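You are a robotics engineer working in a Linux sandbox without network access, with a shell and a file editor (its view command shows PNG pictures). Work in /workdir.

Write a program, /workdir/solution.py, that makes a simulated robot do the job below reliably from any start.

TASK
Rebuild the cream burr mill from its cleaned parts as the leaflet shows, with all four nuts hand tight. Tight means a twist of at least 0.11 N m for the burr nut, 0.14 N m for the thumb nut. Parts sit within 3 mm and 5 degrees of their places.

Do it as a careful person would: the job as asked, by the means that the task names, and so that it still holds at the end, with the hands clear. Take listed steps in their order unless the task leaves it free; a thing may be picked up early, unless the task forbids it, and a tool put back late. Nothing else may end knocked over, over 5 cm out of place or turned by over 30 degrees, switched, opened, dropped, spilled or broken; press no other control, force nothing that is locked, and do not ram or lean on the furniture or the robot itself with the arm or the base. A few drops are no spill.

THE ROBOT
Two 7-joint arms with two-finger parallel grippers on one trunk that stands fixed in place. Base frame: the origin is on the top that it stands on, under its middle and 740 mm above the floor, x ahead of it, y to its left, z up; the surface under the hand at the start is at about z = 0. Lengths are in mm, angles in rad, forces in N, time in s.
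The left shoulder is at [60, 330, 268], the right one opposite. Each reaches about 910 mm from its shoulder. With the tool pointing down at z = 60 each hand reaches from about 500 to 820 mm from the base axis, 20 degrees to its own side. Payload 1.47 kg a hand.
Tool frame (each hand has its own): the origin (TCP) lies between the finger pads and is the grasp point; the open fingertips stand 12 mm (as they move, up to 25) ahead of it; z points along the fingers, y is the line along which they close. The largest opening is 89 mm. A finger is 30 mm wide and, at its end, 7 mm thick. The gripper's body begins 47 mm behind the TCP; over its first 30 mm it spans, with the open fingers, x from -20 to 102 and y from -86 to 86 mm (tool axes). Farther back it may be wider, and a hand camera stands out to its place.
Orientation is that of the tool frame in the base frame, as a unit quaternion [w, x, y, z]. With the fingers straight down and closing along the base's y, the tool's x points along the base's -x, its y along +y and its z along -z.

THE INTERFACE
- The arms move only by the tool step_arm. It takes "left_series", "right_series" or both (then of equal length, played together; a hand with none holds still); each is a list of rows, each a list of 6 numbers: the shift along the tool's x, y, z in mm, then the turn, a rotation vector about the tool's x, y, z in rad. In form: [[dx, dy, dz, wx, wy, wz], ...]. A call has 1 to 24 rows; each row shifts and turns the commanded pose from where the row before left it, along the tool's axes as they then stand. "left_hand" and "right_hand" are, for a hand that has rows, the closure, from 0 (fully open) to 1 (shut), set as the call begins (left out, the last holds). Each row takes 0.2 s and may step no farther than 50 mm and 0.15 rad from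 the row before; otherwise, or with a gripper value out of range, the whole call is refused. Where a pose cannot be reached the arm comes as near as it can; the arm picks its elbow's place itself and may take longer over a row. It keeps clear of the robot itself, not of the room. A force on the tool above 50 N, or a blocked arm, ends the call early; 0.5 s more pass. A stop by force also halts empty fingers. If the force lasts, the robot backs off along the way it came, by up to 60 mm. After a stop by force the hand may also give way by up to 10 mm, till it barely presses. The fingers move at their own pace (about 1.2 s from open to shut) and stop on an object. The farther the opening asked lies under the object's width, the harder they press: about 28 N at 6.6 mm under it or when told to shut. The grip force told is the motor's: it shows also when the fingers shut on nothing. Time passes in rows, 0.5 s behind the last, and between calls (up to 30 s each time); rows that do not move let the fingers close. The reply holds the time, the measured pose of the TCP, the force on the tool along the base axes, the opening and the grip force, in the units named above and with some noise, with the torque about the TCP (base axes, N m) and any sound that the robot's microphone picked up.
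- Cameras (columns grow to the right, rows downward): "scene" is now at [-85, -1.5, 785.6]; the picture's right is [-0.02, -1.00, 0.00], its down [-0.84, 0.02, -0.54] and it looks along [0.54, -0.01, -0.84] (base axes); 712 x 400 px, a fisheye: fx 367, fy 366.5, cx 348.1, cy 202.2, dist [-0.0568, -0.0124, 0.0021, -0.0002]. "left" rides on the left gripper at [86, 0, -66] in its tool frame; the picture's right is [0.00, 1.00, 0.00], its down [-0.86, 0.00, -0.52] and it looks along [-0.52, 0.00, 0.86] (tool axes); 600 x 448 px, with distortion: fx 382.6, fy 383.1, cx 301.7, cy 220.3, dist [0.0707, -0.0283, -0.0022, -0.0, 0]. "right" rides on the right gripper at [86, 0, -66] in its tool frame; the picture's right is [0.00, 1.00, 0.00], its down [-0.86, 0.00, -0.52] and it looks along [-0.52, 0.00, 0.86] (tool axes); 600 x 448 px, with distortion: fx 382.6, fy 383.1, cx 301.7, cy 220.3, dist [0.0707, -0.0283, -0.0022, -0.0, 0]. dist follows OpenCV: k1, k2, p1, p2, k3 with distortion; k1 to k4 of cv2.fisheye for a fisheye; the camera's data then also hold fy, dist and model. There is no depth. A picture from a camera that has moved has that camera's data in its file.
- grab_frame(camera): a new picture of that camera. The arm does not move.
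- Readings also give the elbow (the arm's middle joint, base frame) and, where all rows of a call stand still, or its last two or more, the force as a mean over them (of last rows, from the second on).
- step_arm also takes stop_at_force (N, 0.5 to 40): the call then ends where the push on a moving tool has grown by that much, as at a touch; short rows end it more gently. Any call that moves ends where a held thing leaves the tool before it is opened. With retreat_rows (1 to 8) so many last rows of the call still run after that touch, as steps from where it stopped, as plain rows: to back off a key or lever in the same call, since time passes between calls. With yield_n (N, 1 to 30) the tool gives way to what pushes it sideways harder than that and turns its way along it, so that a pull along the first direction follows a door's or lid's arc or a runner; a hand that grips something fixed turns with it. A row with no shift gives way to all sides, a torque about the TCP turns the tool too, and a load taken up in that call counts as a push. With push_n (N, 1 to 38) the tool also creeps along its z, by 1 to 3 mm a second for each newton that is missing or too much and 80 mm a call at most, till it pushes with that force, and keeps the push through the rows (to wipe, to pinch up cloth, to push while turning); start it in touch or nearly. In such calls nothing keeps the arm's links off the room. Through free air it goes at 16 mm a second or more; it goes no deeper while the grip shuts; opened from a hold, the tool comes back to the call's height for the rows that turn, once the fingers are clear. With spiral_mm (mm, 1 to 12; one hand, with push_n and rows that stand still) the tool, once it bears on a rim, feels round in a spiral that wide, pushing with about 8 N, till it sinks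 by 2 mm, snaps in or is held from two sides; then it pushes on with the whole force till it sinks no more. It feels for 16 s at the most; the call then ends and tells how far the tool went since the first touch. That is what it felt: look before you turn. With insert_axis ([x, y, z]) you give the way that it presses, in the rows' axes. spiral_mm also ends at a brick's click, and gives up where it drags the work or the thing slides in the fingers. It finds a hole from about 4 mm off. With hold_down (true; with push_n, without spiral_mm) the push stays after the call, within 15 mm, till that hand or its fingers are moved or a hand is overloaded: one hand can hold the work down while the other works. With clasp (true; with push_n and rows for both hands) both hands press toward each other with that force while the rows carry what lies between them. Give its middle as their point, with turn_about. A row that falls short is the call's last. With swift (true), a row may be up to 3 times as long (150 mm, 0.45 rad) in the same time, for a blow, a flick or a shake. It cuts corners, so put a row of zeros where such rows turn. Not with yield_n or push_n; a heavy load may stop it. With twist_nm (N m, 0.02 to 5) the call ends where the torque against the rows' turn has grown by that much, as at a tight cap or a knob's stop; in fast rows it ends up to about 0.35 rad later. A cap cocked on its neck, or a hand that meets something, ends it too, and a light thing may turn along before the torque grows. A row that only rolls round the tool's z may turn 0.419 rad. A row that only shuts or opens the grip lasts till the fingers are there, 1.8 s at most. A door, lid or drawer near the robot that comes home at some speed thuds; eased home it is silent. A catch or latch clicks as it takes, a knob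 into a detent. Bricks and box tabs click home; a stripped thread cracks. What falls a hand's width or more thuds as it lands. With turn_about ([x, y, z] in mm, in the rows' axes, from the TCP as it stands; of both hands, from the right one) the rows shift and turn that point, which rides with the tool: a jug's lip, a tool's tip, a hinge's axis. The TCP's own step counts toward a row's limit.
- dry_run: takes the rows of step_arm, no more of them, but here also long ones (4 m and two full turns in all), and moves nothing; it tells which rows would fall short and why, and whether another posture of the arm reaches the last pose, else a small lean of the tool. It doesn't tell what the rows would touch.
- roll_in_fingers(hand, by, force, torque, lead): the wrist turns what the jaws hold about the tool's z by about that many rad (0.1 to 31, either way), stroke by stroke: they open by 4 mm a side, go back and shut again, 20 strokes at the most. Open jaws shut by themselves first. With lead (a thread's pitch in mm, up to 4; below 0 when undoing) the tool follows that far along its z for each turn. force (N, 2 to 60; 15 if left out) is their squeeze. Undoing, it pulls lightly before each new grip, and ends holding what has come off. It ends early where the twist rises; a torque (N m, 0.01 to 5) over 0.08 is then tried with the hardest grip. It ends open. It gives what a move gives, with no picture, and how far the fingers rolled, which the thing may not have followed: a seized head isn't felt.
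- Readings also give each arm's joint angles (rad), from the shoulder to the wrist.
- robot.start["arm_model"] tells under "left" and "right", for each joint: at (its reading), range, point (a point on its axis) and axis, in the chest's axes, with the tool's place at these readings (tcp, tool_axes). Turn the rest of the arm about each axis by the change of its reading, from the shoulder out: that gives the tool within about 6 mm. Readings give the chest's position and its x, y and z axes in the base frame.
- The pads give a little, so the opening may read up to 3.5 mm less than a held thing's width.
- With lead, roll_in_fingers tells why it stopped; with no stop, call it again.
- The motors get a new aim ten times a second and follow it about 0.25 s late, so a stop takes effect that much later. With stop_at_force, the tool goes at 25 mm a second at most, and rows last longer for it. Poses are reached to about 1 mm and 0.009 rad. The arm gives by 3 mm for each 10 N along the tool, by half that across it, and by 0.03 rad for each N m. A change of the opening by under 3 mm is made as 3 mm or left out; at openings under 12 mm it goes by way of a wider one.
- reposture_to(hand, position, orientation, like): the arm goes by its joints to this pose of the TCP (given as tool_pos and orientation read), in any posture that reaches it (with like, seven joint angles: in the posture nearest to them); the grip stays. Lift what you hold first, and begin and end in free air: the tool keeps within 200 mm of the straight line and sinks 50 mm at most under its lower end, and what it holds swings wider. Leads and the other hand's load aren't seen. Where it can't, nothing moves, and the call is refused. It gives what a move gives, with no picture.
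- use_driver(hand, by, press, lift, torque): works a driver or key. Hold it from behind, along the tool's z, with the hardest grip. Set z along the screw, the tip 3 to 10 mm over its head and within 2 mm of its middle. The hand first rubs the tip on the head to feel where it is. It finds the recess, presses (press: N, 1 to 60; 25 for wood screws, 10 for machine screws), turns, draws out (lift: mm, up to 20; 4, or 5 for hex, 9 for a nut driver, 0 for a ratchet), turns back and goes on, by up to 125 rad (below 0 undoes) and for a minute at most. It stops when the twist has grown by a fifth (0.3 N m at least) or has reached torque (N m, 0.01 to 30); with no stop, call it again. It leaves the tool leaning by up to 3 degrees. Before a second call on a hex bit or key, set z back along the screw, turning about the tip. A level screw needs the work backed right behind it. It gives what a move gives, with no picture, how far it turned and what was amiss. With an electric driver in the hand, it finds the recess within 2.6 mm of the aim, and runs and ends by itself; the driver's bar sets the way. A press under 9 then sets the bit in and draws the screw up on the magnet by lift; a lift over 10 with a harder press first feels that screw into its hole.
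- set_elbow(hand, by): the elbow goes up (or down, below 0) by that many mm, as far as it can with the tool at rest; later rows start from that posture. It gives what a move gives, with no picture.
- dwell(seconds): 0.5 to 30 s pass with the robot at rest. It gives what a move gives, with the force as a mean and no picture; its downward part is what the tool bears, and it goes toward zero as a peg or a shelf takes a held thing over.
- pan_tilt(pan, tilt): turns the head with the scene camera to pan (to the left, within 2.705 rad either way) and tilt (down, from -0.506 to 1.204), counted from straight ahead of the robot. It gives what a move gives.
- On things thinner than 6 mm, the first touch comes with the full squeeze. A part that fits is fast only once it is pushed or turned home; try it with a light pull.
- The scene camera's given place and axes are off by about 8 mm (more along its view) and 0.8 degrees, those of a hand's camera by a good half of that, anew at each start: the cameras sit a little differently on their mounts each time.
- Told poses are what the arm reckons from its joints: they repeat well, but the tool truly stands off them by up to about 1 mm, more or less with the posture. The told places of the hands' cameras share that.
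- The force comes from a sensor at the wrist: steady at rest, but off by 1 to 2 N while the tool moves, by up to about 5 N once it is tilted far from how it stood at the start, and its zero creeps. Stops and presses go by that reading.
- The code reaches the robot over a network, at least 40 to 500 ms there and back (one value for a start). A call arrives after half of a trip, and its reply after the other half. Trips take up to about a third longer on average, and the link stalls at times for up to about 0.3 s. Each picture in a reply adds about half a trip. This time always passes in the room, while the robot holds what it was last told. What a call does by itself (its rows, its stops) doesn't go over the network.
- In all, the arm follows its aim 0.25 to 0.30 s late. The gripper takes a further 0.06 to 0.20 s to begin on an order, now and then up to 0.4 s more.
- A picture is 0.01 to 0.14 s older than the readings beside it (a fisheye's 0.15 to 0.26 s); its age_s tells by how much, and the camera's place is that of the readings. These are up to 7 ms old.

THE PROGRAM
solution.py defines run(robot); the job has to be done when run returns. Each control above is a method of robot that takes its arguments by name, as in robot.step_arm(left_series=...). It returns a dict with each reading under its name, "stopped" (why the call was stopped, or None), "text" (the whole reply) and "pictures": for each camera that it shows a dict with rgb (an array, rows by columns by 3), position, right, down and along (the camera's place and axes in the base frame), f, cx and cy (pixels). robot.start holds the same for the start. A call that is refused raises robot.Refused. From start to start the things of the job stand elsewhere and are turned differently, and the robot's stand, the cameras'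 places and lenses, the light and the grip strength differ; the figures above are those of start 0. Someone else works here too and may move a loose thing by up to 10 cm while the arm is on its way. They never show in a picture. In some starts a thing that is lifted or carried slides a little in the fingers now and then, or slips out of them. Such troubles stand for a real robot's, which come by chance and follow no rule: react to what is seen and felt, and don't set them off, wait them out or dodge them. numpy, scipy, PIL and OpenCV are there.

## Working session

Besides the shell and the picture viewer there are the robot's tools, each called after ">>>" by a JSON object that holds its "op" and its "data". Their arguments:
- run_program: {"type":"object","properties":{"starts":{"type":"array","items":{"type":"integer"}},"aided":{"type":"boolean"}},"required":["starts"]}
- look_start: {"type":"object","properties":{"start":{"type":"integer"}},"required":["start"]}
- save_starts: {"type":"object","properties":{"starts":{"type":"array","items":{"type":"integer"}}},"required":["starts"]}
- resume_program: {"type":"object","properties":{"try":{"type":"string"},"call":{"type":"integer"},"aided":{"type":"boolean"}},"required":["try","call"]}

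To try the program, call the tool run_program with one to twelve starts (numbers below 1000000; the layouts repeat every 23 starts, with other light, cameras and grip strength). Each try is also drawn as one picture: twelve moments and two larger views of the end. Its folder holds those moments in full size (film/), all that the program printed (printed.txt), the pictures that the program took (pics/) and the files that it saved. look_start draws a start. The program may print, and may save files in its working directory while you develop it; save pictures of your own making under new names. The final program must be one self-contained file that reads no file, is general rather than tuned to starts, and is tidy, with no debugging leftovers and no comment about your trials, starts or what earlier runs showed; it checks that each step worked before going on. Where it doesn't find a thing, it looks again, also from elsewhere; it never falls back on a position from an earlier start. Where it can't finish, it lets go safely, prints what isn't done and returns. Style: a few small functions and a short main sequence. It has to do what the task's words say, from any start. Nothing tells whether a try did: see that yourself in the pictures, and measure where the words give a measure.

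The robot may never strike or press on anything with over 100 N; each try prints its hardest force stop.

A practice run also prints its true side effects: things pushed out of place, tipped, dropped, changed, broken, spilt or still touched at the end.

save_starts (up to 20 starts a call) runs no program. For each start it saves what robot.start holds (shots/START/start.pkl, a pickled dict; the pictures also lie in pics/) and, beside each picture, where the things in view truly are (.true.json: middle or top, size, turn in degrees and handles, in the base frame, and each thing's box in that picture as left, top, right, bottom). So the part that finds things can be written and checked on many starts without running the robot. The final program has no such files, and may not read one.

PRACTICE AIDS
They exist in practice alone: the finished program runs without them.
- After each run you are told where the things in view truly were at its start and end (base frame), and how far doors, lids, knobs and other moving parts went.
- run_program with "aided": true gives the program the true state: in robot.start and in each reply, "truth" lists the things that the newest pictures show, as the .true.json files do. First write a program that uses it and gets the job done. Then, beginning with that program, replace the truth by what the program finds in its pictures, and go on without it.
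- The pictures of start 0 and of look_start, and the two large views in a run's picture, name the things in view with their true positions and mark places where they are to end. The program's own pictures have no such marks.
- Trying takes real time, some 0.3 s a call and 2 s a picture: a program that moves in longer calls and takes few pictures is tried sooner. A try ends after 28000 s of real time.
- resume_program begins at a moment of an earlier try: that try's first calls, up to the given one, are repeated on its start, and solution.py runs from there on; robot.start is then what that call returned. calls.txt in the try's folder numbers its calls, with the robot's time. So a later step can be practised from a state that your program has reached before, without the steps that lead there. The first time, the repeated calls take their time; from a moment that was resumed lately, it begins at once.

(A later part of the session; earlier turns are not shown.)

>>> {"op": "run_program", "data": {"starts": [22,7,9,27,28,29,33,34,37,17,18,20], "aided": true}}

```text
start 22: the program ran to its end; ended at 4492 s after 2494 calls; force stops 0; side effects: none; picture: runs/045_start22/film.png
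truly, at the start (base frame, mm): burr mill middle [187.0, -201.0, 86.0], turned 90.0 degrees; dosing cup middle [278.0, 230.0, 26.0], turned 83.0 degrees; chute middle [183.0, 124.0, 17.0], turned -14.0 degrees; sweeper wheel middle [363.0, -92.0, 7.0], turned 64.0 degrees; cone burr middle [474.0, 34.0, 10.0], turned -64.0 degrees; burr carrier middle [182.0, -48.0, 8.0], turned -132.0 degrees; ring burr middle [340.0, -196.0, 11.0], turned 140.0 degrees; spacer middle [379.0, -407.0, 8.0], turned -113.0 degrees; bean tube middle [439.0, 458.0, 35.0], turned 38.0 degrees; bean tube stopper middle [540.0, 147.0, 15.0], turned -54.0 degrees; burr nut middle [365.0, 7.0, 9.0], turned 85.0 degrees; thumb nut middle [410.0, -288.0, 13.0], turned -106.0 degrees; thumb nut middle [351.0, -334.0, 13.0], turned -140.0 degrees; leaflet middle [616.0, -366.0, 133.0], turned -91.0 degrees
truly, at the end (base frame, mm): burr mill middle [187.0, -201.0, 86.0], turned 90.0 degrees; dosing cup middle [248.0, -200.0, 40.0], turned 12.0 degrees; chute middle [234.0, -201.0, 92.0], turned 90.0 degrees; burr carrier middle [144.0, -201.0, 149.0], turned 90.0 degrees; ring burr middle [154.0, -202.0, 157.0], turned -177.0 degrees; spacer middle [176.0, -163.0, 133.0], turned 37.0 degrees; spacer middle [110.0, -201.0, 133.0], turned 173.0 degrees; bean tube middle [157.0, -204.0, 195.0], turned -64.0 degrees; bean tube stopper middle [540.0, 147.0, 15.0], turned -54.0 degrees; thumb nut middle [110.0, -201.0, 158.0], turned 34.0 degrees; thumb nut middle [176.0, -163.0, 158.0], turned -10.0 degrees
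cone burr: the arm did not keep to its way (stopped in row 7 (left hand): the held thing left the tool; the commanded pose is now the measured one); trying again
thumb nut: it has slipped out of the fingers; trying again
thumb nut: the arm did not keep to its way (stopped in row 6 (left hand): the held thing left the tool; the commanded pose is now the measured one); trying again
ring burr: it is not where it was; trying again
bean tube: it does not go home; trying again
bean tube: the hand met something; trying again
bean tube: it is not where it was; trying again
bean tube: it is not to be seen; trying again
bean tube: it is not to be seen; trying again
bean tube: it is not to be seen; trying again
bean tube: it is not to be seen; trying again
bean tube: it is not between the fingers; trying again
bean tube: it is not to be seen; trying again
Not done: bean tube, stopper

start 7: the program ran to its end; ended at 1440 s after 756 calls; force stops 0; side effects: none; picture: runs/045_start7/film.png
truly, at the start (base frame, mm): burr mill middle [380.0, -203.0, 86.0], turned -72.0 degrees; dosing cup middle [225.0, 29.0, 26.0], turned -78.0 degrees; chute middle [158.0, 203.0, 17.0], turned -100.0 degrees; sweeper wheel middle [258.0, -60.0, 7.0], turned -173.0 degrees; cone burr middle [516.0, -73.0, 10.0], turned -8.0 degrees; burr carrier middle [421.0, -398.0, 8.0], turned -127.0 degrees; ring burr middle [272.0, -486.0, 11.0], turned -36.0 degrees; spacer middle [365.0, -534.0, 8.0], turned 122.0 degrees; spacer middle [403.0, -638.0, 8.0], turned 94.0 degrees; spacer middle [114.0, -543.0, 8.0], turned 71.0 degrees; bean tube middle [335.0, 112.0, 35.0], turned 134.0 degrees; bean tube stopper middle [426.0, 238.0, 15.0], turned -104.0 degrees; burr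 nut middle [513.0, 78.0, 9.0], turned -32.0 degrees; thumb nut middle [239.0, -145.0, 13.0], turned -15.0 degrees; thumb nut middle [201.0, -372.0, 13.0], turned -76.0 degrees; thumb nut middle [237.0, -320.0, 13.0], turned 21.0 degrees
truly, at the end (base frame, mm): burr mill middle [381.0, -203.0, 86.0], turned -72.0 degrees; dosing cup middle [323.0, -222.0, 40.0], turned -179.0 degrees; chute middle [336.0, -217.0, 92.0], turned -72.0 degrees; sweeper wheel middle [412.0, -193.0, 132.0], turned 149.0 degrees; cone burr middle [412.0, -193.0, 149.0], turned -20.0 degrees; burr carrier middle [421.0, -189.0, 149.0], turned -72.0 degrees; spacer middle [379.0, -163.0, 133.0], turned 116.0 degrees; spacer middle [402.0, -236.0, 133.0], turned 56.0 degrees; bean tube middle [412.0, -192.0, 192.0], turned 93.0 degrees; bean tube stopper middle [412.0, -192.0, 234.0], turned -146.0 degrees; burr nut middle [412.0, -193.0, 168.0], turned -70.0 degrees; thumb nut middle [454.0, -179.0, 158.0], turned 137.0 degrees; thumb nut middle [403.0, -236.0, 158.0], turned -121.0 degrees; thumb nut middle [379.0, -163.0, 158.0], turned 113.0 degrees
The mill is rebuilt.

start 9: the program ran to its end; ended at 1863 s after 1069 calls; force stops 0; side effects: none; picture: runs/045_start9/film.png
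truly, at the start (base frame, mm): burr mill middle [227.0, 262.0, 86.0], turned 46.0 degrees; dosing cup middle [29.0, 180.0, 26.0], turned 82.0 degrees; chute middle [432.0, 172.0, 17.0], turned 126.0 degrees; sweeper wheel middle [315.0, 367.0, 7.0], turned 27.0 degrees; cone burr middle [358.0, 182.0, 10.0], turned -23.0 degrees; burr carrier middle [727.0, 364.0, 8.0], turned -28.0 degrees; ring burr middle [395.0, 505.0, 11.0], turned -124.0 degrees; spacer middle [442.0, 292.0, 8.0], turned -71.0 degrees; spacer middle [594.0, 355.0, 8.0], turned -54.0 degrees; spacer middle [515.0, 563.0, 8.0], turned 174.0 degrees; bean tube middle [191.0, 26.0, 35.0], turned 58.0 degrees; bean tube stopper middle [348.0, 31.0, 15.0], turned -89.0 degrees; burr nut middle [143.0, -30.0, 9.0], turned 159.0 degrees; thumb nut middle [555.0, 547.0, 13.0], turned 94.0 degrees; thumb nut middle [349.0, 414.0, 13.0], turned 133.0 degrees; thumb nut middle [455.0, 63.0, 13.0], turned 24.0 degrees
truly, at the end (base frame, mm): burr mill middle [255.0, 262.0, 86.0], turned 55.0 degrees; dosing cup middle [305.0, 228.0, 40.0], turned 111.0 degrees; chute middle [294.0, 236.0, 92.0], turned 55.0 degrees; burr carrier middle [237.0, 285.0, 149.0], turned -65.0 degrees; ring burr middle [228.0, 281.0, 157.0], turned -130.0 degrees; bean tube middle [228.0, 281.0, 192.0], turned 68.0 degrees; bean tube stopper middle [228.0, 282.0, 234.0], turned -66.0 degrees; thumb nut middle [192.0, 306.0, 158.0], turned 67.0 degrees; thumb nut middle [225.0, 237.0, 158.0], turned 50.0 degrees
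sweeper wheel: it is not where it was; trying again
The mill is rebuilt.

start 27: the program ran to its end; ended at 1230 s after 754 calls; force stops 0; side effects: none; picture: runs/045_start27/film.png
truly, at the start (base frame, mm): burr mill middle [357.0, -27.0, 86.0], turned -32.0 degrees; dosing cup middle [133.0, -142.0, 26.0], turned 150.0 degrees; chute middle [-38.0, 125.0, 17.0], turned -111.0 degrees; sweeper wheel middle [74.0, -56.0, 7.0], turned 17.0 degrees; cone burr middle [204.0, -233.0, 10.0], turned -167.0 degrees; burr carrier middle [486.0, -204.0, 8.0], turned -19.0 degrees; ring burr middle [401.0, -410.0, 11.0], turned 25.0 degrees; spacer middle [372.0, -181.0, 8.0], turned -90.0 degrees; spacer middle [563.0, -336.0, 8.0], turned -17.0 degrees; bean tube middle [168.0, -27.0, 35.0], turned 25.0 degrees; bean tube stopper middle [86.0, 78.0, 15.0], turned -83.0 degrees; burr nut middle [206.0, -91.0, 9.0], turned 118.0 degrees; thumb nut middle [427.0, -325.0, 13.0], turned -125.0 degrees; thumb nut middle [454.0, -516.0, 13.0], turned 16.0 degrees; thumb nut middle [672.0, -349.0, 13.0], turned -99.0 degrees
truly, at the end (base frame, mm): burr mill middle [357.0, -27.0, 86.0], turned -32.0 degrees; dosing cup middle [325.0, -78.0, 40.0], turned 103.0 degrees; chute middle [332.0, -66.0, 92.0], turned -32.0 degrees; sweeper wheel middle [375.0, 1.0, 132.0], turned 75.0 degrees; cone burr middle [375.0, 1.0, 149.0], turned 162.0 degrees; burr carrier middle [380.0, 9.0, 149.0], turned -32.0 degrees; spacer middle [398.0, 38.0, 133.0], turned 36.0 degrees; spacer middle [331.0, 2.0, 133.0], turned 94.0 degrees; bean tube middle [375.0, 2.0, 192.0], turned -8.0 degrees; bean tube stopper middle [376.0, 2.0, 234.0], turned -10.0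 degrees; burr nut middle [375.0, 1.0, 168.0], turned 137.0 degrees; thumb nut middle [398.0, 38.0, 158.0], turned -83.0 degrees; thumb nut middle [395.0, -38.0, 158.0], turned 68.0 degrees; thumb nut middle [331.0, 2.0, 158.0], turned -46.0 degrees
The mill is rebuilt.

start 28: the program ran to its end; ended at 2152 s after 1061 calls; force stops 0; side effects: none; picture: runs/045_start28/film.png
truly, at the start (base frame, mm): burr mill middle [216.0, 250.0, 86.0], turned -142.0 degrees; dosing cup middle [121.0, 89.0, 26.0], turned 56.0 degrees; chute middle [237.0, 44.0, 17.0], turned -88.0 degrees; sweeper wheel middle [355.0, 157.0, 7.0], turned 8.0 degrees; burr carrier middle [370.0, 479.0, 8.0], turned -67.0 degrees; ring burr middle [444.0, 392.0, 11.0], turned -179.0 degrees; spacer middle [398.0, 330.0, 8.0], turned 139.0 degrees; spacer middle [666.0, 410.0, 8.0], turned -33.0 degrees; spacer middle [601.0, 567.0, 8.0], turned -113.0 degrees; bean tube middle [-44.0, 241.0, 35.0], turned -9.0 degrees; bean tube stopper middle [122.0, -178.0, 15.0], turned 67.0 degrees; burr nut middle [44.0, 97.0, 9.0], turned 38.0 degrees; thumb nut middle [575.0, 425.0, 13.0], turned 81.0 degrees; thumb nut middle [551.0, 375.0, 13.0], turned -158.0 degrees; thumb nut middle [274.0, 365.0, 13.0], turned 72.0 degrees; leaflet middle [176.0, 615.0, 133.0], turned 43.0 degrees
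truly, at the end (base frame, mm): burr mill middle [225.0, 249.0, 86.0], turned -141.0 degrees; dosing cup middle [187.0, 297.0, 40.0], turned 93.0 degrees; chute middle [196.0, 286.0, 92.0], turned -141.0 degrees; burr carrier middle [252.0, 216.0, 149.0], turned -141.0 degrees; spacer middle [274.0, 189.0, 133.0], turned 16.0 degrees; spacer middle [262.0, 265.0, 133.0], turned -131.0 degrees; bean tube middle [247.0, 224.0, 192.0], turned -120.0 degrees; bean tube stopper middle [247.0, 224.0, 234.0], turned 121.0 degrees; thumb nut middle [203.0, 217.0, 158.0], turned 70.0 degrees; thumb nut middle [262.0, 265.0, 158.0], turned 140.0 degrees; thumb nut middle [274.0, 190.0, 158.0], turned 34.0 degrees
dosing cup: the hand does not get there; trying again
The mill is rebuilt.

start 29: the program ran to its end; ended at 1407 s after 847 calls; force stops 0; side effects: none; picture: runs/045_start29/film.png
truly, at the start (base frame, mm): burr mill middle [295.0, 213.0, 86.0], turned -71.0 degrees; dosing cup middle [176.0, 380.0, 26.0], turned 122.0 degrees; chute middle [276.0, 361.0, 17.0], turned -171.0 degrees; sweeper wheel middle [84.0, 656.0, 7.0], turned -146.0 degrees; cone burr middle [388.0, 676.0, 10.0], turned -7.0 degrees; burr carrier middle [329.0, 40.0, 8.0], turned 84.0 degrees; ring burr middle [176.0, 41.0, 11.0], turned -82.0 degrees; spacer middle [340.0, 412.0, 8.0], turned 143.0 degrees; spacer middle [381.0, 346.0, 8.0], turned 9.0 degrees; bean tube middle [289.0, 695.0, 35.0], turned 19.0 degrees; bean tube stopper middle [139.0, 221.0, 15.0], turned 91.0 degrees; burr nut middle [161.0, 515.0, 9.0], turned -25.0 degrees; thumb nut middle [217.0, -143.0, 13.0], turned 43.0 degrees; thumb nut middle [233.0, 10.0, 13.0], turned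 72.0 degrees; thumb nut middle [119.0, -159.0, 13.0], turned -101.0 degrees; leaflet middle [547.0, -58.0, 133.0], turned -84.0 degrees
truly, at the end (base frame, mm): burr mill middle [295.0, 214.0, 86.0], turned -71.0 degrees; dosing cup middle [237.0, 194.0, 40.0], turned -174.0 degrees; chute middle [251.0, 198.0, 92.0], turned -71.0 degrees; burr carrier middle [325.0, 215.0, 149.0], turned 169.0 degrees; ring burr middle [327.0, 225.0, 157.0], turned -78.0 degrees; spacer middle [294.0, 253.0, 133.0], turned -65.0 degrees; spacer middle [368.0, 239.0, 133.0], turned -94.0 degrees; bean tube middle [327.0, 225.0, 192.0], turned -68.0 degrees; bean tube stopper middle [327.0, 226.0, 234.0], turned 80.0 degrees; burr nut middle [327.0, 224.0, 168.0], turned -104.0 degrees; thumb nut middle [293.0, 253.0, 158.0], turned 102.0 degrees; thumb nut middle [368.0, 238.0, 158.0], turned 56.0 degrees; thumb nut middle [318.0, 181.0, 158.0], turned -57.0 degrees
The mill is rebuilt.

start 33: the program ran to its end; ended at 1242 s after 759 calls; force stops 0; side effects: none; picture: runs/045_start33/film.png
truly, at the start (base frame, mm): burr mill middle [417.0, 159.0, 86.0], turned -80.0 degrees; dosing cup middle [133.0, 17.0, 26.0], turned -118.0 degrees; chute middle [261.0, 172.0, 17.0], turned 138.0 degrees; sweeper wheel middle [401.0, 459.0, 7.0], turned -14.0 degrees; cone burr middle [512.0, 556.0, 10.0], turned -166.0 degrees; burr carrier middle [326.0, -24.0, 8.0], turned -80.0 degrees; ring burr middle [197.0, -163.0, 11.0], turned 17.0 degrees; spacer middle [405.0, -362.0, 8.0], turned 6.0 degrees; bean tube middle [527.0, 390.0, 35.0], turned -155.0 degrees; bean tube stopper middle [378.0, 303.0, 15.0], turned -2.0 degrees; burr nut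 middle [538.0, 293.0, 9.0], turned -83.0 degrees; thumb nut middle [313.0, -225.0, 13.0], turned -53.0 degrees; thumb nut middle [349.0, -306.0, 13.0], turned 180.0 degrees; thumb nut middle [428.0, -61.0, 13.0], turned -33.0 degrees; leaflet middle [602.0, -231.0, 133.0], turned -86.0 degrees
truly, at the end (base frame, mm): burr mill middle [418.0, 159.0, 86.0], turned -80.0 degrees; dosing cup middle [358.0, 149.0, 40.0], turned 56.0 degrees; chute middle [372.0, 151.0, 92.0], turned -80.0 degrees; burr carrier middle [460.0, 166.0, 149.0], turned -80.0 degrees; spacer middle [494.0, 172.0, 133.0], turned -103.0 degrees; spacer middle [435.0, 124.0, 133.0], turned -150.0 degrees; bean tube middle [451.0, 165.0, 192.0], turned -175.0 degrees; bean tube stopper middle [451.0, 164.0, 234.0], turned -22.0 degrees; thumb nut middle [422.0, 199.0, 158.0], turned 1.0 degrees; thumb nut middle [435.0, 123.0, 158.0], turned -160.0 degrees; thumb nut middle [494.0, 172.0, 158.0], turned 8.0 degrees
thumb nut: it is not where it was; trying again
The mill is rebuilt.

start 34: the program ran to its end; ended at 1477 s after 853 calls; force stops 0; side effects: none; picture: runs/045_start34/film.png
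truly, at the start (base frame, mm): burr mill middle [366.0, -60.0, 86.0], turned -43.0 degrees; dosing cup middle [81.0, -156.0, 26.0], turned 144.0 degrees; chute middle [239.0, -12.0, 17.0], turned 71.0 degrees; sweeper wheel middle [340.0, 95.0, 7.0], turned -97.0 degrees; cone burr middle [115.0, -250.0, 10.0], turned -35.0 degrees; burr carrier middle [198.0, -396.0, 8.0], turned 120.0 degrees; ring burr middle [494.0, -348.0, 11.0], turned 17.0 degrees; spacer middle [518.0, -117.0, 8.0], turned 45.0 degrees; spacer middle [385.0, -263.0, 8.0], turned 150.0 degrees; spacer middle [532.0, -512.0, 8.0], turned -131.0 degrees; bean tube middle [43.0, 149.0, 35.0], turned -96.0 degrees; bean tube stopper middle [-108.0, -90.0, 15.0], turned -139.0 degrees; burr nut middle [75.0, 45.0, 9.0], turned -36.0 degrees; thumb nut middle [201.0, -107.0, 13.0], turned 1.0 degrees; thumb nut middle [597.0, -360.0, 13.0], turned 177.0 degrees; thumb nut middle [344.0, -351.0, 13.0], turned 15.0 degrees
truly, at the end (base frame, mm): burr mill middle [366.0, -61.0, 86.0], turned -43.0 degrees; dosing cup middle [324.0, -106.0, 40.0], turned 57.0 degrees; chute middle [334.0, -95.0, 92.0], turned -43.0 degrees; sweeper wheel middle [388.0, -37.0, 132.0], turned 70.0 degrees; burr carrier middle [391.0, -45.0, 149.0], turned -164.0 degrees; spacer middle [419.0, -4.0, 133.0], turned 2.0 degrees; bean tube middle [388.0, -36.0, 192.0], turned -155.0 degrees; bean tube stopper middle [389.0, -36.0, 234.0], turned 162.0 degrees; thumb nut middle [401.0, -79.0, 158.0], turned -156.0 degrees; thumb nut middle [346.0, -26.0, 158.0], turned 54.0 degrees
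The mill is rebuilt.

start 37: the program ran to its end; ended at 1265 s after 802 calls; force stops 0; side effects: none; picture: runs/045_start37/film.png
truly, at the start (base frame, mm): burr mill middle [454.0, -161.0, 86.0], turned -76.0 degrees; dosing cup middle [233.0, -149.0, 26.0], turned -47.0 degrees; chute middle [492.0, -36.0, 17.0], turned -103.0 degrees; sweeper wheel middle [268.0, 42.0, 7.0], turned 113.0 degrees; cone burr middle [326.0, 178.0, 10.0], turned -86.0 degrees; burr carrier middle [211.0, -287.0, 8.0], turned -75.0 degrees; spacer middle [541.0, -289.0, 8.0], turned -136.0 degrees; bean tube middle [214.0, -47.0, 35.0], turned -111.0 degrees; bean tube stopper middle [204.0, 136.0, 15.0], turned -107.0 degrees; burr nut middle [386.0, 25.0, 9.0], turned -129.0 degrees; thumb nut middle [395.0, -351.0, 13.0], turned -117.0 degrees; thumb nut middle [451.0, -306.0, 13.0], turned 11.0 degrees; thumb nut middle [435.0, -448.0, 13.0], turned -48.0 degrees; leaflet middle [638.0, -569.0, 133.0], turned -90.0 degrees
truly, at the end (base frame, mm): burr mill middle [453.0, -161.0, 86.0], turned -76.0 degrees; dosing cup middle [393.0, -176.0, 40.0], turned -138.0 degrees; chute middle [408.0, -172.0, 92.0], turned -76.0 degrees; sweeper wheel middle [485.0, -154.0, 132.0], turned 130.0 degrees; cone burr middle [485.0, -154.0, 149.0], turned -102.0 degrees; burr carrier middle [483.0, -163.0, 149.0], turned 164.0 degrees; spacer middle [473.0, -196.0, 133.0], turned -37.0 degrees; spacer middle [528.0, -143.0, 133.0], turned -167.0 degrees; spacer middle [455.0, -122.0, 133.0], turned -8.0 degrees; bean tube middle [486.0, -154.0, 192.0], turned -154.0 degrees; bean tube stopper middle [485.0, -154.0, 234.0], turned -153.0 degrees;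 burr nut middle [485.0, -153.0, 168.0], turned -126.0 degrees; thumb nut middle [455.0, -122.0, 158.0], turned -161.0 degrees; thumb nut middle [473.0, -196.0, 158.0], turned -9.0 degrees
The mill is rebuilt.

start 17: the program ran to its end; ended at 1219 s after 745 calls; force stops 0; side effects: none; picture: runs/045_start17/film.png
truly, at the start (base frame, mm): burr mill middle [400.0, 148.0, 86.0], turned -76.0 degrees; dosing cup middle [337.0, 586.0, 26.0], turned 54.0 degrees; chute middle [227.0, 200.0, 17.0], turned -145.0 degrees; sweeper wheel middle [402.0, 11.0, 7.0], turned -32.0 degrees; cone burr middle [409.0, 442.0, 10.0], turned -62.0 degrees; burr carrier middle [206.0, 22.0, 8.0], turned 94.0 degrees; ring burr middle [337.0, -216.0, 11.0], turned -88.0 degrees; spacer middle [411.0, -272.0, 8.0], turned 18.0 degrees; bean tube middle [391.0, 347.0, 35.0], turned 165.0 degrees; bean tube stopper middle [291.0, 350.0, 15.0], turned -87.0 degrees; burr nut middle [158.0, 184.0, 9.0], turned 10.0 degrees; thumb nut middle [221.0, -186.0, 13.0], turned -117.0 degrees; thumb nut middle [84.0, -133.0, 13.0], turned -172.0 degrees; thumb nut middle [399.0, -176.0, 13.0], turned 153.0 degrees; leaflet middle [638.0, -196.0, 133.0], turned -85.0 degrees
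truly, at the end (base frame, mm): burr mill middle [400.0, 148.0, 86.0], turned -76.0 degrees; dosing cup middle [341.0, 133.0, 40.0], turned -154.0 degrees; chute middle [355.0, 137.0, 92.0], turned -76.0 degrees; burr carrier middle [426.0, 163.0, 149.0], turned 44.0 degrees; spacer middle [402.0, 188.0, 133.0], turned 44.0 degrees; spacer middle [420.0, 114.0, 133.0], turned -129.0 degrees; bean tube middle [433.0, 157.0, 192.0], turned 135.0 degrees; bean tube stopper middle [433.0, 157.0, 234.0], turned -118.0 degrees; thumb nut middle [401.0, 188.0, 158.0], turned -65.0 degrees; thumb nut middle [420.0, 114.0, 158.0], turned -110.0 degrees; thumb nut middle [475.0, 167.0, 158.0], turned 178.0 degrees
The mill is rebuilt.

start 18: the program ran to its end; ended at 1365 s after 815 calls; force stops 0; side effects: none; picture: runs/045_start18/film.png
truly, at the start (base frame, mm): burr mill middle [303.0, -32.0, 86.0], turned 50.0 degrees; dosing cup middle [153.0, -49.0, 26.0], turned 130.0 degrees; chute middle [125.0, -139.0, 17.0], turned 54.0 degrees; sweeper wheel middle [438.0, -228.0, 7.0], turned -110.0 degrees; cone burr middle [26.0, 227.0, 10.0], turned 76.0 degrees; burr carrier middle [203.0, -285.0, 8.0], turned -119.0 degrees; ring burr middle [516.0, -355.0, 11.0], turned -118.0 degrees; spacer middle [433.0, -482.0, 8.0], turned 93.0 degrees; bean tube middle [135.0, 56.0, 35.0], turned 137.0 degrees; bean tube stopper middle [101.0, 192.0, 15.0], turned 39.0 degrees; burr nut middle [43.0, -176.0, 9.0], turned 93.0 degrees; thumb nut middle [545.0, -514.0, 13.0], turned -10.0 degrees; thumb nut middle [319.0, -412.0, 13.0], turned -167.0 degrees; thumb nut middle [307.0, -243.0, 13.0], turned -39.0 degrees; leaflet middle [695.0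, -145.0, 133.0], turned -48.0 degrees
truly, at the end (base frame, mm): burr mill middle [303.0, -32.0, 86.0], turned 50.0 degrees; dosing cup middle [350.0, -71.0, 40.0], turned -150.0 degrees; chute middle [339.0, -62.0, 92.0], turned 50.0 degrees; sweeper wheel middle [277.0, -11.0, 132.0], turned -105.0 degrees; cone burr middle [277.0, -12.0, 149.0], turned 140.0 degrees; burr carrier middle [276.0, -20.0, 149.0], turned 170.0 degrees; spacer middle [318.0, 4.0, 133.0], turned 89.0 degrees; spacer middle [270.0, -54.0, 133.0], turned 149.0 degrees; spacer middle [244.0, 17.0, 133.0], turned -33.0 degrees; bean tube middle [278.0, -10.0, 192.0], turned 172.0 degrees; bean tube stopper middle [278.0, -10.0, 234.0], turned -1.0 degrees; burr nut middle [277.0, -11.0, 168.0], turned -90.0 degrees; thumb nut middle [270.0, -55.0, 158.0], turned -110.0 degrees; thumb nut middle [243.0, 17.0, 158.0], turned -35.0 degrees
The mill is rebuilt.

start 20: the program ran to its end; ended at 1685 s after 860 calls; force stops 0; side effects: none; picture: runs/045_start20/film.png
truly, at the start (base frame, mm): burr mill middle [378.0, 95.0, 86.0], turned -83.0 degrees; dosing cup middle [410.0, 274.0, 26.0], turned -128.0 degrees; chute middle [305.0, 339.0, 17.0], turned -131.0 degrees; sweeper wheel middle [308.0, 258.0, 7.0], turned 171.0 degrees; cone burr middle [327.0, 499.0, 10.0], turned 166.0 degrees; burr carrier middle [144.0, -16.0, 8.0], turned 91.0 degrees; ring burr middle [422.0, -224.0, 11.0], turned 5.0 degrees; spacer middle [391.0, -123.0, 8.0], turned -6.0 degrees; bean tube middle [118.0, 239.0, 35.0], turned -99.0 degrees; bean tube stopper middle [212.0, 457.0, 15.0], turned -121.0 degrees; burr nut middle [518.0, 366.0, 9.0], turned 63.0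 degrees; thumb nut middle [157.0, -283.0, 13.0], turned 27.0 degrees; thumb nut middle [221.0, -162.0, 13.0], turned 63.0 degrees; thumb nut middle [254.0, -236.0, 13.0], turned -174.0 degrees; leaflet middle [636.0, -197.0, 133.0], turned -86.0 degrees
truly, at the end (base frame, mm): burr mill middle [378.0, 96.0, 86.0], turned -83.0 degrees; dosing cup middle [316.0, 89.0, 40.0], turned 79.0 degrees; chute middle [332.0, 90.0, 92.0], turned -83.0 degrees; burr carrier middle [407.0, 90.0, 149.0], turned 156.0 degrees; spacer middle [393.0, 59.0, 133.0], turned -136.0 degrees; spacer middle [454.0, 104.0, 133.0], turned -16.0 degrees; bean tube middle [411.0, 99.0, 192.0], turned -78.0 degrees; bean tube stopper middle [411.0, 99.0, 234.0], turned 169.0 degrees; thumb nut middle [393.0, 59.0, 158.0], turned 36.0 degrees; thumb nut middle [454.0, 105.0, 158.0], turned 99.0 degrees; thumb nut middle [384.0, 135.0, 158.0], turned -134.0 degrees
sweeper wheel: it is not where it was; trying again
The mill is rebuilt.
```

```bash
cd /workdir && grep -c "leant on" runs/045*/log.txt; grep -c REFUSED runs/045*/ev.txt; grep -h TRUTH runs/045*/ev.txt | cut -c1-50 | head -1; grep -n "STEP" runs/045_start22/ev.txt | tail -22; cat show.sh lg.sh
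```

```text
runs/045_start17/log.txt:0
runs/045_start18/log.txt:0
runs/045_start20/log.txt:0
runs/045_start22/log.txt:0
runs/045_start27/log.txt:0
runs/045_start28/log.txt:0
runs/045_start29/log.txt:0
runs/045_start33/log.txt:0
runs/045_start34/log.txt:0
runs/045_start37/log.txt:0
runs/045_start7/log.txt:0
runs/045_start9/log.txt:0
runs/045_start17/ev.txt:0
runs/045_start18/ev.txt:0
runs/045_start20/ev.txt:0
runs/045_start22/ev.txt:0
runs/045_start27/ev.txt:0
runs/045_start28/ev.txt:1
runs/045_start29/ev.txt:0
runs/045_start33/ev.txt:0
runs/045_start34/ev.txt:0
runs/045_start37/ev.txt:0
runs/045_start7/ev.txt:0
runs/045_start9/ev.txt:0
745 TRUTH [('burr mill', [0.0, 171.0], 0), ('dosin
57:212 STEP 3 cone burr t=383 real=468
71:245 STEP 4 burr nut t=437 real=518
85:327 STEP 5 spacer t=598 real=738
98:361 STEP 6 spacer t=660 real=805
121:422 STEP 7 spacer t=781 real=936
134:457 STEP 8 burr carrier t=842 real=992
147:488 STEP 9 thumb nut t=897 real=1042
164:540 STEP 9 thumb nut t=992 real=1108
179:637 STEP 10 thumb nut t=1180 real=1426
211:743 STEP 10 thumb nut t=1367 real=1582
228:821 STEP 11 thumb nut t=1517 real=1855
251:940 STEP 12 ring burr t=1755 real=2242
257:952 STEP 12 ring burr t=1775 real=2259
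272:991 STEP 13 bean tube t=1837 real=2328
293:1054 STEP 13 bean tube t=1956 real=2506
303:1222 STEP 13 bean tube t=2243 real=2697
316:1425 STEP 13 bean tube t=2600 real=2932
324:1618 STEP 13 bean tube t=2943 real=3159
332:1815 STEP 13 bean tube t=3288 real=3378
340:2002 STEP 13 bean tube t=3619 real=3590
345:2073 STEP 13 bean tube t=3749 real=3672
364:2291 STEP 13 bean tube t=4126 real=3920
#!/bin/bash
# show.sh RUN step nlines [grep -v pattern]
echo == $1 step $2; awk -v S="STEP $2 " 'index($0,S){c++} /STEP/&&!index($0,S)&&c{exit} c' runs/$1/ev.txt | grep -v "${4:-spot\|took}" | cut -c1-${W:-120} | head -$3
#!/bin/bash
# lg.sh RUN from to
awk -v a=$2 -v b=$3 '$1>=a && $1<=b' runs/$1/log.txt | grep -v grab_frame | sed "s/q \[[^]]*\]//; s/step_arm//; s/_series'//; s/'//g; s/the force on the tool changed by as much as was asked.*/touch/; s/stop_at_force/sf/" | cut -c1-${W:-200}
```

View /workdir/runs/045_start22/film.png

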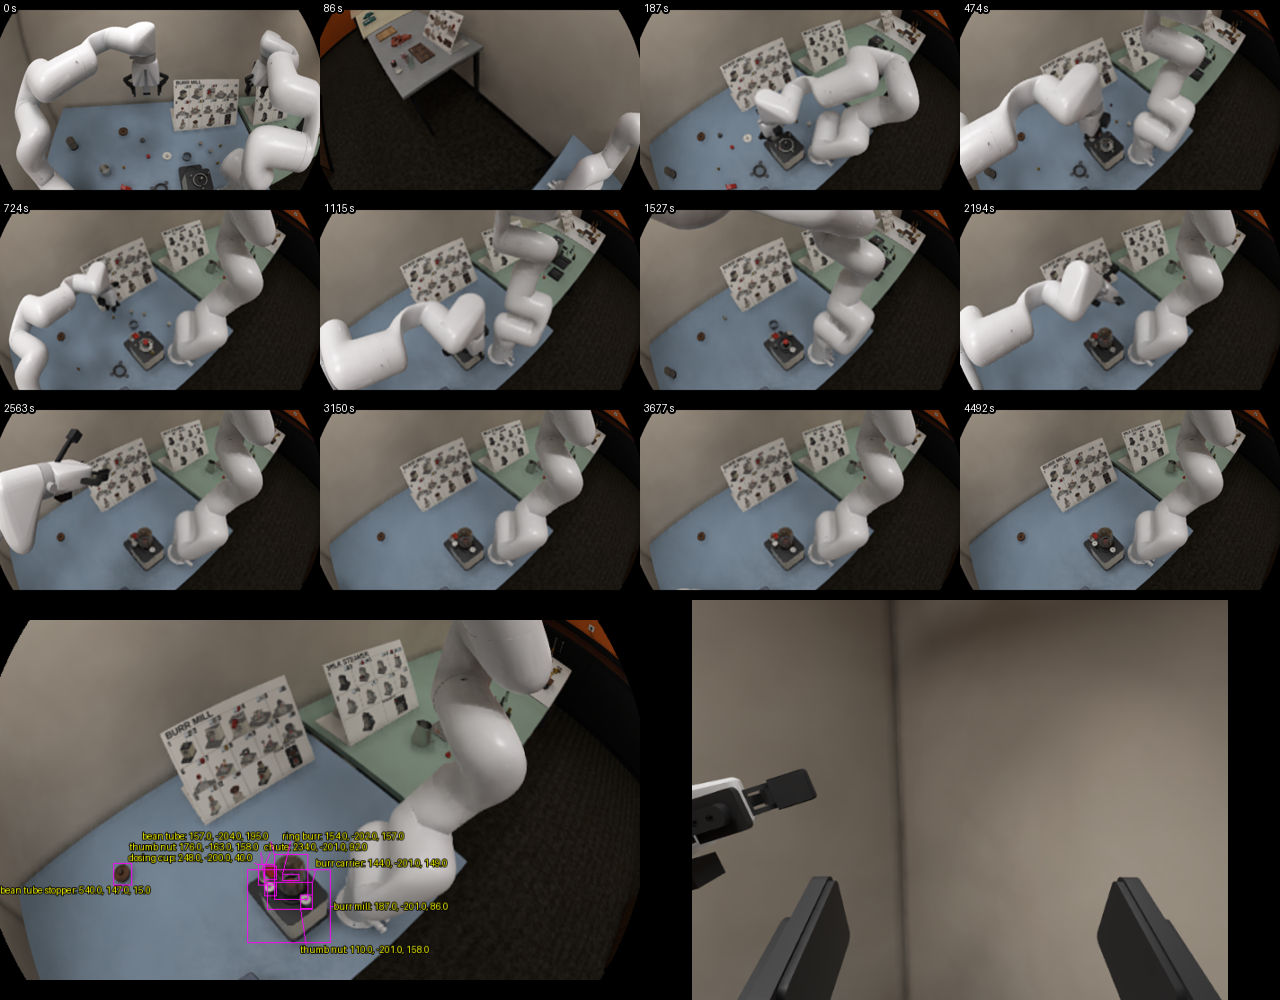

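```bash
cd /workdir && sed -n 257,316p runs/045_start22/ev.txt | cut -c1-150; W=190 ./lg.sh 045_start22 1005 1075
```

```text
952 STEP 12 ring burr t=1775 real=2259
952  take left pitch 0.0 cost 0.4 [ 337.4 -248.2]
964   exam ring burr -> ring burr 2.0 e(-0.2,0.7,0.0) 0.41/1.00
965   spot 0.9 e(-0.2,1.6,0.0) 0.54/1.00 c0.99
967   spot 1.2 e(-0.2,0.3,0.0) 0.49/1.00 c0.98
970   spot 0.4 e(-0.5,0.5,0.0) 0.45/1.00 c0.95
972   spot 0.5 e(-0.4,0.3,0.0) 0.41/0.85 c0.91
973  took 48.4 23.2 [-0.5 -0.5  0.6]
979   grip [ 0.  0. -0.] t0 s0 e(-0.1,-1.0,-0.7) 0.48/0.84
979   mill [-0.3 -0.8  0. ] e(-0.0,0.6,0.0) y0.0 0.65/0.31 seat [ 0.2 -0.8  0.1]
982   grip [-0.5  0.9  0.7] t1 s0 e(-1.1,-0.1,0.1) 0.51/0.83
982   mill [-0.5  0.3  0. ] e(-0.5,0.9,0.0) y0.0 0.56/0.31 seat [ 0.3 -0.8 -0. ]
987   grip [ 0.6 -0.2  0.2] t1 s-0 e(0.0,-0.1,3.0) TILT3 0.49/0.80
988   lower [ -1.3  -0.7 146.6] F [-0.4  0.4  0.4]
991   seat ring  [ 0.5 -0.4 -0.4] t1 0.58/1.00 0.57/1.00 true e(-0.2,0.6,0.6) mill e(0.1,0.6,0.0) y0.1
991 STEP 13 bean tube t=1837 real=2328
991  take left pitch 0.0 cost 0.4 [437.8 457.8]
998   spot 1.3 e(0.1,-0.6,0.0) 0.57/1.00 c0.69
1000   spot 0.1 e(0.0,-0.7,0.0) 0.54/1.00 c0.57
1004   spot 0.3 e(0.2,-0.5,0.0) 0.48/0.79 c0.44
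1006   spot 0.9 e(0.2,-0.9,-0.0) 0.50/0.55 c0.37
1007  took 57.1 27.0 [-0.5 -0.9  0.4]
1022   grip [ -1.8  -1.6 -16.5] t1 s-0 e(-1.6,-0.1,1.1) TILT1 0.43/0.83
1022   mill [-0.5 -0.1  0. ] e(-0.4,0.4,0.0) y0.0 0.70/0.30 seat [0.4 0.2 0. ]
1025   grip [0. 0. 0.] t0 s0 e(-0.1,-0.4,1.0) TILT1 0.33/0.83
1025   mill [0.1 0.1 0. ] e(-0.4,0.6,0.0) y0.0 0.70/0.30 seat [0.4 0.2 0. ]
1030   grip [ 0.  0. -0.] t0 s0 e(-0.1,-0.4,-0.2) 0.49/0.84
1031   lower [ -1.3  -0.4 163.4] F [-0.6  0.7  0.4]
1036    seen [ 0.3 -1.   6.7] t0 e(0.0,-0.2,0.3) 0.46/0.96
1041    seen [0.5 0.2 5.8] t3 e(-3.7,3.9,6.4) TILT7 0.26/0.95
1044 ! step_arm stopped in row 3 (left hand): the held thing left the tool
1046    seen [-0.5 -1.   4.3] t3 e(-2.8,2.8,4.9) TILT6 0.28/0.95
1053    seen [-0.6 -1.1  3.7] t3 e(-2.8,1.7,4.3) TILT6 0.32/0.97
1053   x press_home it does not go home
1054   x fit it does not go home
1054   x carry_out it does not go home
1054 STEP 13 bean tube t=1956 real=2506
1057   mill [ 0.3 -0.1  0. ] e(-0.1,0.5,0.0) y0.0 0.68/0.30 seat [-1.5  3.8  0.1]
1061   x take_again the hand met something
1062   x fit the hand met something
1062   x carry_out the hand met something
1085 found 4 []
1136 found 13 [('stopper', 'e(-1.0,0.6,0.0)')]
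1165 found 20 [('stopper', '-')]
1222 found 35 [('stopper', '-'), ('bean tube*2', 'e(350.7,374.4,-156.0) TILT6')]
1222 survey 35 pics, missing []
1222 STEP 13 bean tube t=2243 real=2697
1222  take right pitch 0.3 cost 1.4 [506.7 171.4]
1232   exam bean tube*2 -> bean tube 39.7 e(384.2,353.2,-156.0) TILT6 0.18/0.93
1233   x spotted it is not where it was
1233   x take it is not where it was
1233   x stand_up it is not where it was
1233   x carry_out it is not where it was
1240 found 2 []
1289 found 14 [('stopper', '-')]
1323 found 23 [('stopper', '-')]
1381 found 38 [('stopper', '-')]
1425 found 45 [('stopper', '-')]
1425 survey 45 pics, missing ['bean tube']
1425 STEP 13 bean tube t=2600 real=2932
1005 1861.2  {left: (1, [0.0, 0.0, 0.0, 0.0, 0.0, 0.0]), left_hand: 0.4550561797752809} [438.8 457.   60.7] F [-0.1 -0.3 -0.2] Tz -0.01 gap 57.1 27.1  
1007 1865.4  {left: (4, [-0.12, 0.16, -69.63, 0.0, 0.0, 0.0]), sf: 10} [439.  456.7 130.1] F [-0.5  0.3 -0.9] Tz -0.02 gap 57.1 27.0  
1008 1866.7 reposture_to {hand: right} [ 246.7  -35.  1005.9] F [-2.5 -2.6 -1.4] Tz -0.09 gap 29.6 0.1  
1009 1868.2 reposture_to {hand: right} [ 104.4  -20.8 1016.9] F [-2.7 -3.2 -0.7] Tz -0.3 gap 29.6 0.0  
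1010 1869.7 reposture_to {hand: right} [ -14.8  -64.5 1023.9] F [-3.1 -2.9 -1.1] Tz -0.51 gap 29.6 0.0  
1011 1872.2  {left: (7, [-85.52, -80.32, -24.15, -0.0, 0.0, 0.29])} [487.5 350.6 153.8] F [-0.3  0.1 -0.6] Tz -0.02 gap 57.1 27.4  
1012 1874.4  {left: (7, [-88.91, -86.37, -24.17, -0.0, -0.0, 0.29])} [501.1 228.  178. ] F [-0.1  0.3 -0.2] Tz -0.01 gap 57.1 26.6  
1013 1875.9 reposture_to {hand: left} [502.  227.5 177.7] F [-0.3  0.3 -0.5] Tz -0.01 gap 57.1 27.2  
1014 1878.3  {left: (8, [-91.82, -91.86, -24.37, -0.0, -0.0, 0.3])} [476.7 100.5 201.5] F [-0.1  0.  -0.4] Tz -0.01 gap 57.1 27.2  
1015 1879.8 reposture_to {hand: left} [477.2 100.2 201.4] F [-0.3  0.3 -1. ] Tz -0.01 gap 57.1 27.3  
1016 1882.3  {left: (8, [-95.63, -96.17, -24.98, 0.0, -0.0, 0.29])} [414.4 -19.9 225.3] F [-0.2 -0.1 -0.8] Tz -0.02 gap 57.1 27.3  
1017 1883.5 reposture_to {hand: left} [414.8 -19.4 225.4] F [-0.5 -0.1 -0.6] Tz -0.02 gap 57.1 26.4  
1018 1886.0  {left: (8, [-98.6, -101.61, -24.75, -0.0, 0.0, 0.3])} [ 313.4 -119.2  249.7] F [-0.3  0.1 -0.7] Tz -0.02 gap 57.1 26.6  
1019 1888.6  {left: (9, [-100.72, -102.94, -24.64, 0.01, -0.01, 0.29])} [ 13.9 -33.6 273.8] F [-0.2  0.6 -0.6] Tz -0.02 gap 57.1 26.9  
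1020 1890.0 reposture_to {hand: left} [ 14.  -33.6 273.5] F [-0.6  0.7 -0.7] Tz -0.02 gap 57.1 27.5  
1021 1891.6  {left: (3, [-27.7, -23.55, 1.59, -0.0, -0.0, 0.08])} [  0.1   0.8 271.3] F [-0.1  0.3 -0.5] Tz -0.02 gap 57.1 27.2  
1023 1893.9  {left: (1, [3.76, 0.7, 4.08, -0.02, -0.01, 0.0]), sf: 6} [  2.9  -3.  267.6] F [-0.2 -0.1 -0.6] Tz -0.02 gap 57.1 26.6  
1024 1894.9  {left: (1, [-0.14, -0.86, 0.37, -0.01, 0.0, 0.0]), sf: 6} [  3.2  -1.  267.2] F [-0.4  0.2 -0.7] Tz -0.01 gap 57.1 26.7  
1026 1897.4  {left: (2, [0.84, 0.77, 10.0, 0.01, -0.0, 0.0]), sf: 6} [  3.1  -3.  257.7] F [-0.1 -0.1 -0.4] Tz -0.01 gap 57.1 27.0  
1027 1898.7  {left: (2, [7.29, -0.82, 7.08, 0.0, -0.07, -0.01]), sf: 6} [  9.8  -6.3 250. ] F [-0.6  0.1 -0.3] Tz -0.01 gap 57.1 27.6  
1028 1900.2 dwell {seconds: 0.6} [ -14.5  -64.5 1023.9] F [-3.1 -3.  -0.8] Tz -0.5 gap 29.6 0.0  
1029 1905.0  {left: (20, [-6.87, -0.24, 9.62, -0.01, 0.07, 0.0]), sf: 14} [  2.5  -2.2 243. ] F [-0.4  1.7  3.7] Tz -0.02 gap 57.1 26.8  
1031 1909.0  {left: (10, [0.19, -0.38, 14.19, 0.0, 0.0, 0.0]), sf: 8} [  2.   -2.1 240.6] F [-0.6  0.7  0.4] Tz -0.01 gap 57.1 27.4  stopped in row 7 (left hand): touch
1032 1910.8  {left: (1, [0.0, 0.0, 0.0, 0.0, 0.0, 0.0]), left_hand: 0.2685393258426967} [  2.7  -1.5 240.7] F [-0.2  0.5 -0.2] Tz -0.01 gap 65.2 0.0  
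1033 1912.9  {left: (6, [-0.18, 0.37, -25.36, 0.03, 0.01, -0.0])} [  2.9  -2.4 266.2] F [-0.6  0.2 -0.2] Tz -0.02 gap 65.2 0.0  
1034 1914.0  {left: (1, [-0.0, -0.0, 0.13, 0.0, -0.0, -0.0])} [  3.   -2.5 265.7] F [-0.3  0.  -0.4] Tz -0.02 gap 65.2 0.0  
1035 1915.5  {left: (1, [0.0, 0.0, 0.0, 0.0, 0.0, 0.0]), left_hand: 0.4269662921348315} [  2.9  -2.5 265.7] F [-0.5  0.4 -0.1] Tz -0.02 gap 51.3 0.0  
1037 1917.6  {left: (1, [-3.85, -0.15, 5.96, -0.01, -0.0, -0.0]), sf: 6} [ -0.6  -0.1 259.5] F [-0.4  0.1  0. ] Tz -0.01 gap 51.3 0.0  
1038 1923.2  {left: (24, [0.86, -0.1, 24.43, 0.0, -0.0, -0.0]), sf: 24} [ -0.5   1.2 238.7] F [-2.9  1.3  3.3] Tz 0.0 gap 54.5 1.7  
1039 1925.3  {left: (6, [-0.06, 0.04, -27.37, 0.0, 0.0, 0.0])} [ -0.2  -0.7 263.6] F [ 0.   0.2 -0.4] Tz -0.03 gap 51.3 0.1  
1040 1926.4  {left: (1, [-0.0, 0.0, -2.47, 0.0, 0.0, 0.0])} [ -0.1  -0.4 266. ] F [-0.2  0.  -0.5] Tz -0.02 gap 51.3 0.0  
1042 1928.5  {left: (1, [-0.23, 4.36, 7.25, 0.0, -0.01, 0.0]), sf: 6} [ -2.9  -4.3 258.8] F [-0.2  0.1 -0.2] Tz -0.02 gap 51.3 0.0  
1043 1934.2  {left: (24, [0.76, -4.88, 23.74, -0.01, 0.0, -0.01]), sf: 32} [ -2.3  -4.9 246.8] F [ 5.1 -0.5 14.9] Tz 0.01 gap 53.9 6.2  
1044 1936.0  {left: (4, [-0.08, 0.37, -19.26, 0.03, 0.01, 0.01])} [ -0.5  -0.8 250.3] F [-0.5  0.5  0.7] Tz 0.0 gap 50.8 0.0  stopped in row 3 (left hand): the held thing left the tool
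1045 1937.6  {left: (4, [0.04, -0.02, -15.77, -0.0, -0.0, -0.0])} [ -0.4  -0.9 265.3] F [-0.3  0.2 -0.5] Tz -0.02 gap 50.8 0.0  
1047 1939.9  {left: (1, [-1.68, 3.07, 8.0, -0.01, -0.0, -0.0]), sf: 6} [ -3.9  -3.  257.5] F [-0.4  0.  -0.1] Tz -0.02 gap 50.8 0.1  
1048 1946.2  {left: (24, [2.28, -4.26, 22.43, 0.0, -0.0, -0.0]), sf: 38} [ -3.6  -4.3 245.3] F [ 2.4 -0.4 12.8] Tz -0.07 gap 56.8 10.6  
1049 1948.6  {left: (1, [0.0, 0.0, 0.0, 0.0, 0.0, 0.0]), left_hand: 0.27191011235955065} [ -2.9  -3.1 249.2] F [-0.3  0.3 -0.4] Tz -0.02 gap 64.7 0.1  
1050 1950.2  {left: (4, [-0.1, 0.38, -16.86, 0.04, 0.01, -0.0])} [ -0.4  -1.5 251.5] F [-0.2 -0.4 -0.6] Tz -0.03 gap 64.7 0.1  
1051 1951.7  {left: (3, [-0.01, -0.34, -14.56, -0.03, 0.0, 0.0])} [ -1.2  -0.7 266.9] F [-0.6  0.  -0.3] Tz -0.01 gap 64.7 0.1  
1052 1953.4  {left: (1, [0.0, 0.0, 0.0, 0.0, 0.0, 0.0]), left_hand: 0.4269662921348315} [ -1.2  -0.9 266.6] F [-0.6  0.  -0.5] Tz -0.02 gap 50.8 0.1  
1054 1955.5  {left: (1, [0.02, -0.01, -5.33, 0.0, 0.0, 0.0]), sf: 10} [ -1.3  -0.9 271.9] F [-0.5 -0.1 -0.3] Tz -0.02 gap 50.8 0.0  
1055 1956.8 reposture_to {hand: left} [  0.1  -0.5 272.3] F [-0.4  0.2 -0.5] Tz -0.02 gap 50.8 0.1  
1056 1958.3  {left: (1, [0.0, 0.0, 0.0, 0.0, 0.0, 0.0]), left_hand: 0.2415730337078652} [  0.1  -0.8 272.2] F [-0.3  0.2 -0.7] Tz -0.02 gap 67.6 0.0  
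1059 1961.4  {left: (1, [2.08, -3.49, 0.02, -0.0, -0.0, -0.0]), sf: 6} [  3.6   2.4 271.6] F [-0.6 -0.3 -0.4] Tz -0.02 gap 67.6 0.0  
1060 1962.4  {left: (1, [0.59, 0.73, -0.6, 0.0, 0.01, 0.01]), sf: 6} [  3.9   1.3 273.2] F [ 0.   0.1 -0.1] Tz -0.01 gap 67.6 0.0  
1061 1964.9  {left: (5, [-0.24, -0.03, 47.2, -0.0, -0.0, -0.0]), sf: 6} [  3.1   1.  246. ] F [-0.9  0.3  1. ] Tz -0.03 gap 67.6 0.0  stopped in row 5 (left hand): touch
1062 1966.9  {left: (2, [0.12, 0.01, -25.93, 0.0, 0.0, 0.0]), sf: 10} [  4.    1.2 271.6] F [-0.3  0.2 -0.6] Tz -0.03 gap 67.6 0.0  
1063 1971.4 reposture_to {hand: left} [362.4 -49.7 296.9] F [-0.5  0.1 -0.3] Tz -0.02 gap 67.6 0.0  
1064 1973.3 reposture_to {hand: left} [458.2 164.4 302.2] F [-0.3 -0.1 -0.5] Tz -0.01 gap 67.6 0.1  
1065 1975.9 reposture_to {hand: left} [437.3 372.8 289. ] F [-0.7  0.  -0.3] Tz -0.02 gap 67.6 0.0  
1066 1977.6 reposture_to {hand: left} [333.5 523.1 259.1] F [-0.4 -0.1 -0.1] Tz -0.02 gap 67.6 0.1  
1067 1979.7 reposture_to {hand: right} [ 192.7  -34.5 1017.4] F [-3.3 -2.4 -1.5] Tz -0.27 gap 29.6 0.0  
1068 1981.1 reposture_to {hand: right} [  73.7  -92.5 1024.6] F [-2.8 -2.  -2.1] Tz -0.11 gap 29.6 0.2  
1069 1982.6  {left: (1, [0.0, 0.0, 0.0, 0.0, 0.0, 0.0]), left_hand: 0.0} [334.  523.1 259. ] F [-0.2 -0.2 -0.2] Tz -0.01 gap 88.7 0.1  
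1071 1985.5 reposture_to {hand: left} [442.  380.  278.9] F [-0.5  0.3 -0.2] Tz -0.04 gap 88.7 0.1  
1072 1987.1 reposture_to {hand: left} [474.9 176.3 286.8] F [-0.4  0.3 -0.1] Tz -0.02 gap 88.7 0.1  
1073 1989.5 reposture_to {hand: left} [396.2 -43.8 280.7] F [-0.4  0.1  0. ] Tz 0.01 gap 88.7 0.0  
1074 1991.2 reposture_to {hand: left} [-15.3 -43.1 259.1] F [-0.3  0.1 -0.3] Tz 0.01 gap 88.7 0.1  
```

```bash
cd /workdir && cat q42.py && grep -n "TUBE\|STOPPER" src/c_parts.py && grep -n "def fingertip" -A8 src/*.py && python3 q42.py 045_start22 1030 1036 1041 1046 1053 1058
```

```text
from vw import *
import sys
run=sys.argv[1];out=[]
for n in map(int,sys.argv[2:]):
    b,p=at(LD(run),n);h=p.hand;T=[b.held(h)] if b.grips[h] else []
    im=overlay(p,T+[b.mill],1);out.append(label(im[100:448,100:500].copy(),str(n)))
while len(out)%3: out.append(out[0]*0)
cv2.imwrite('v/a.png',np.vstack([np.hstack(out[i:i+3]) for i in range(0,len(out),3)]))
101:TUBE = Kind("bean tube", 29, 70, [Prism(29, 0, 10.5, 26), Prism(29, 10.5, 70, 26)], (-0.14, 0, -0.42), 57.5, 40)
102:STOPPER = Kind("stopper", 29, 30, [
182:FALLEN = [*(at_rest(kind, 90) for kind in (CUP, BURR_NUT, SPACER, THUMB_NUT, RING_BURR, TUBE)),
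183:          *(at_rest(kind, 180) for kind in (CUP, SWEEPER, CONE, BURR_NUT, THUMB_NUT, RING_BURR, TUBE, STOPPER)),
184:          at_rest(CONE, 116), at_rest(THUMB_NUT, 77), at_rest(STOPPER, 148), *(at_rest(CHUTE, 90, a, 46) for a in (83, -83)),
265:    Step(TUBE, (0, 0, 156.6), 176, guide=RING_BURR, press=(51, 70)),
266:    Step(STOPPER, (0, 0, 218.6), 227, guide=TUBE, press=(30, 16))]
src/b_arm.py:37:def fingertip(gap):
src/b_arm.py-38-    """How far the fingertips stand ahead of the TCP at this opening."""
src/b_arm.py-39-    return np.sqrt(55.0 ** 2 - (gap / 2 - 9) ** 2) - 31.0
src/b_arm.py-40-
src/b_arm.py-41-
src/b_arm.py-42-def body(gap, load=None):
src/b_arm.py-43-    """The arm as balls: their link, their place with all joints at zero, and their radius."""
src/b_arm.py-44-    tip, hand = fingertip(gap), [beads(*c) for c in HAND_CAPSULES]
src/b_arm.py-45-    for side in (-1, 1):
```

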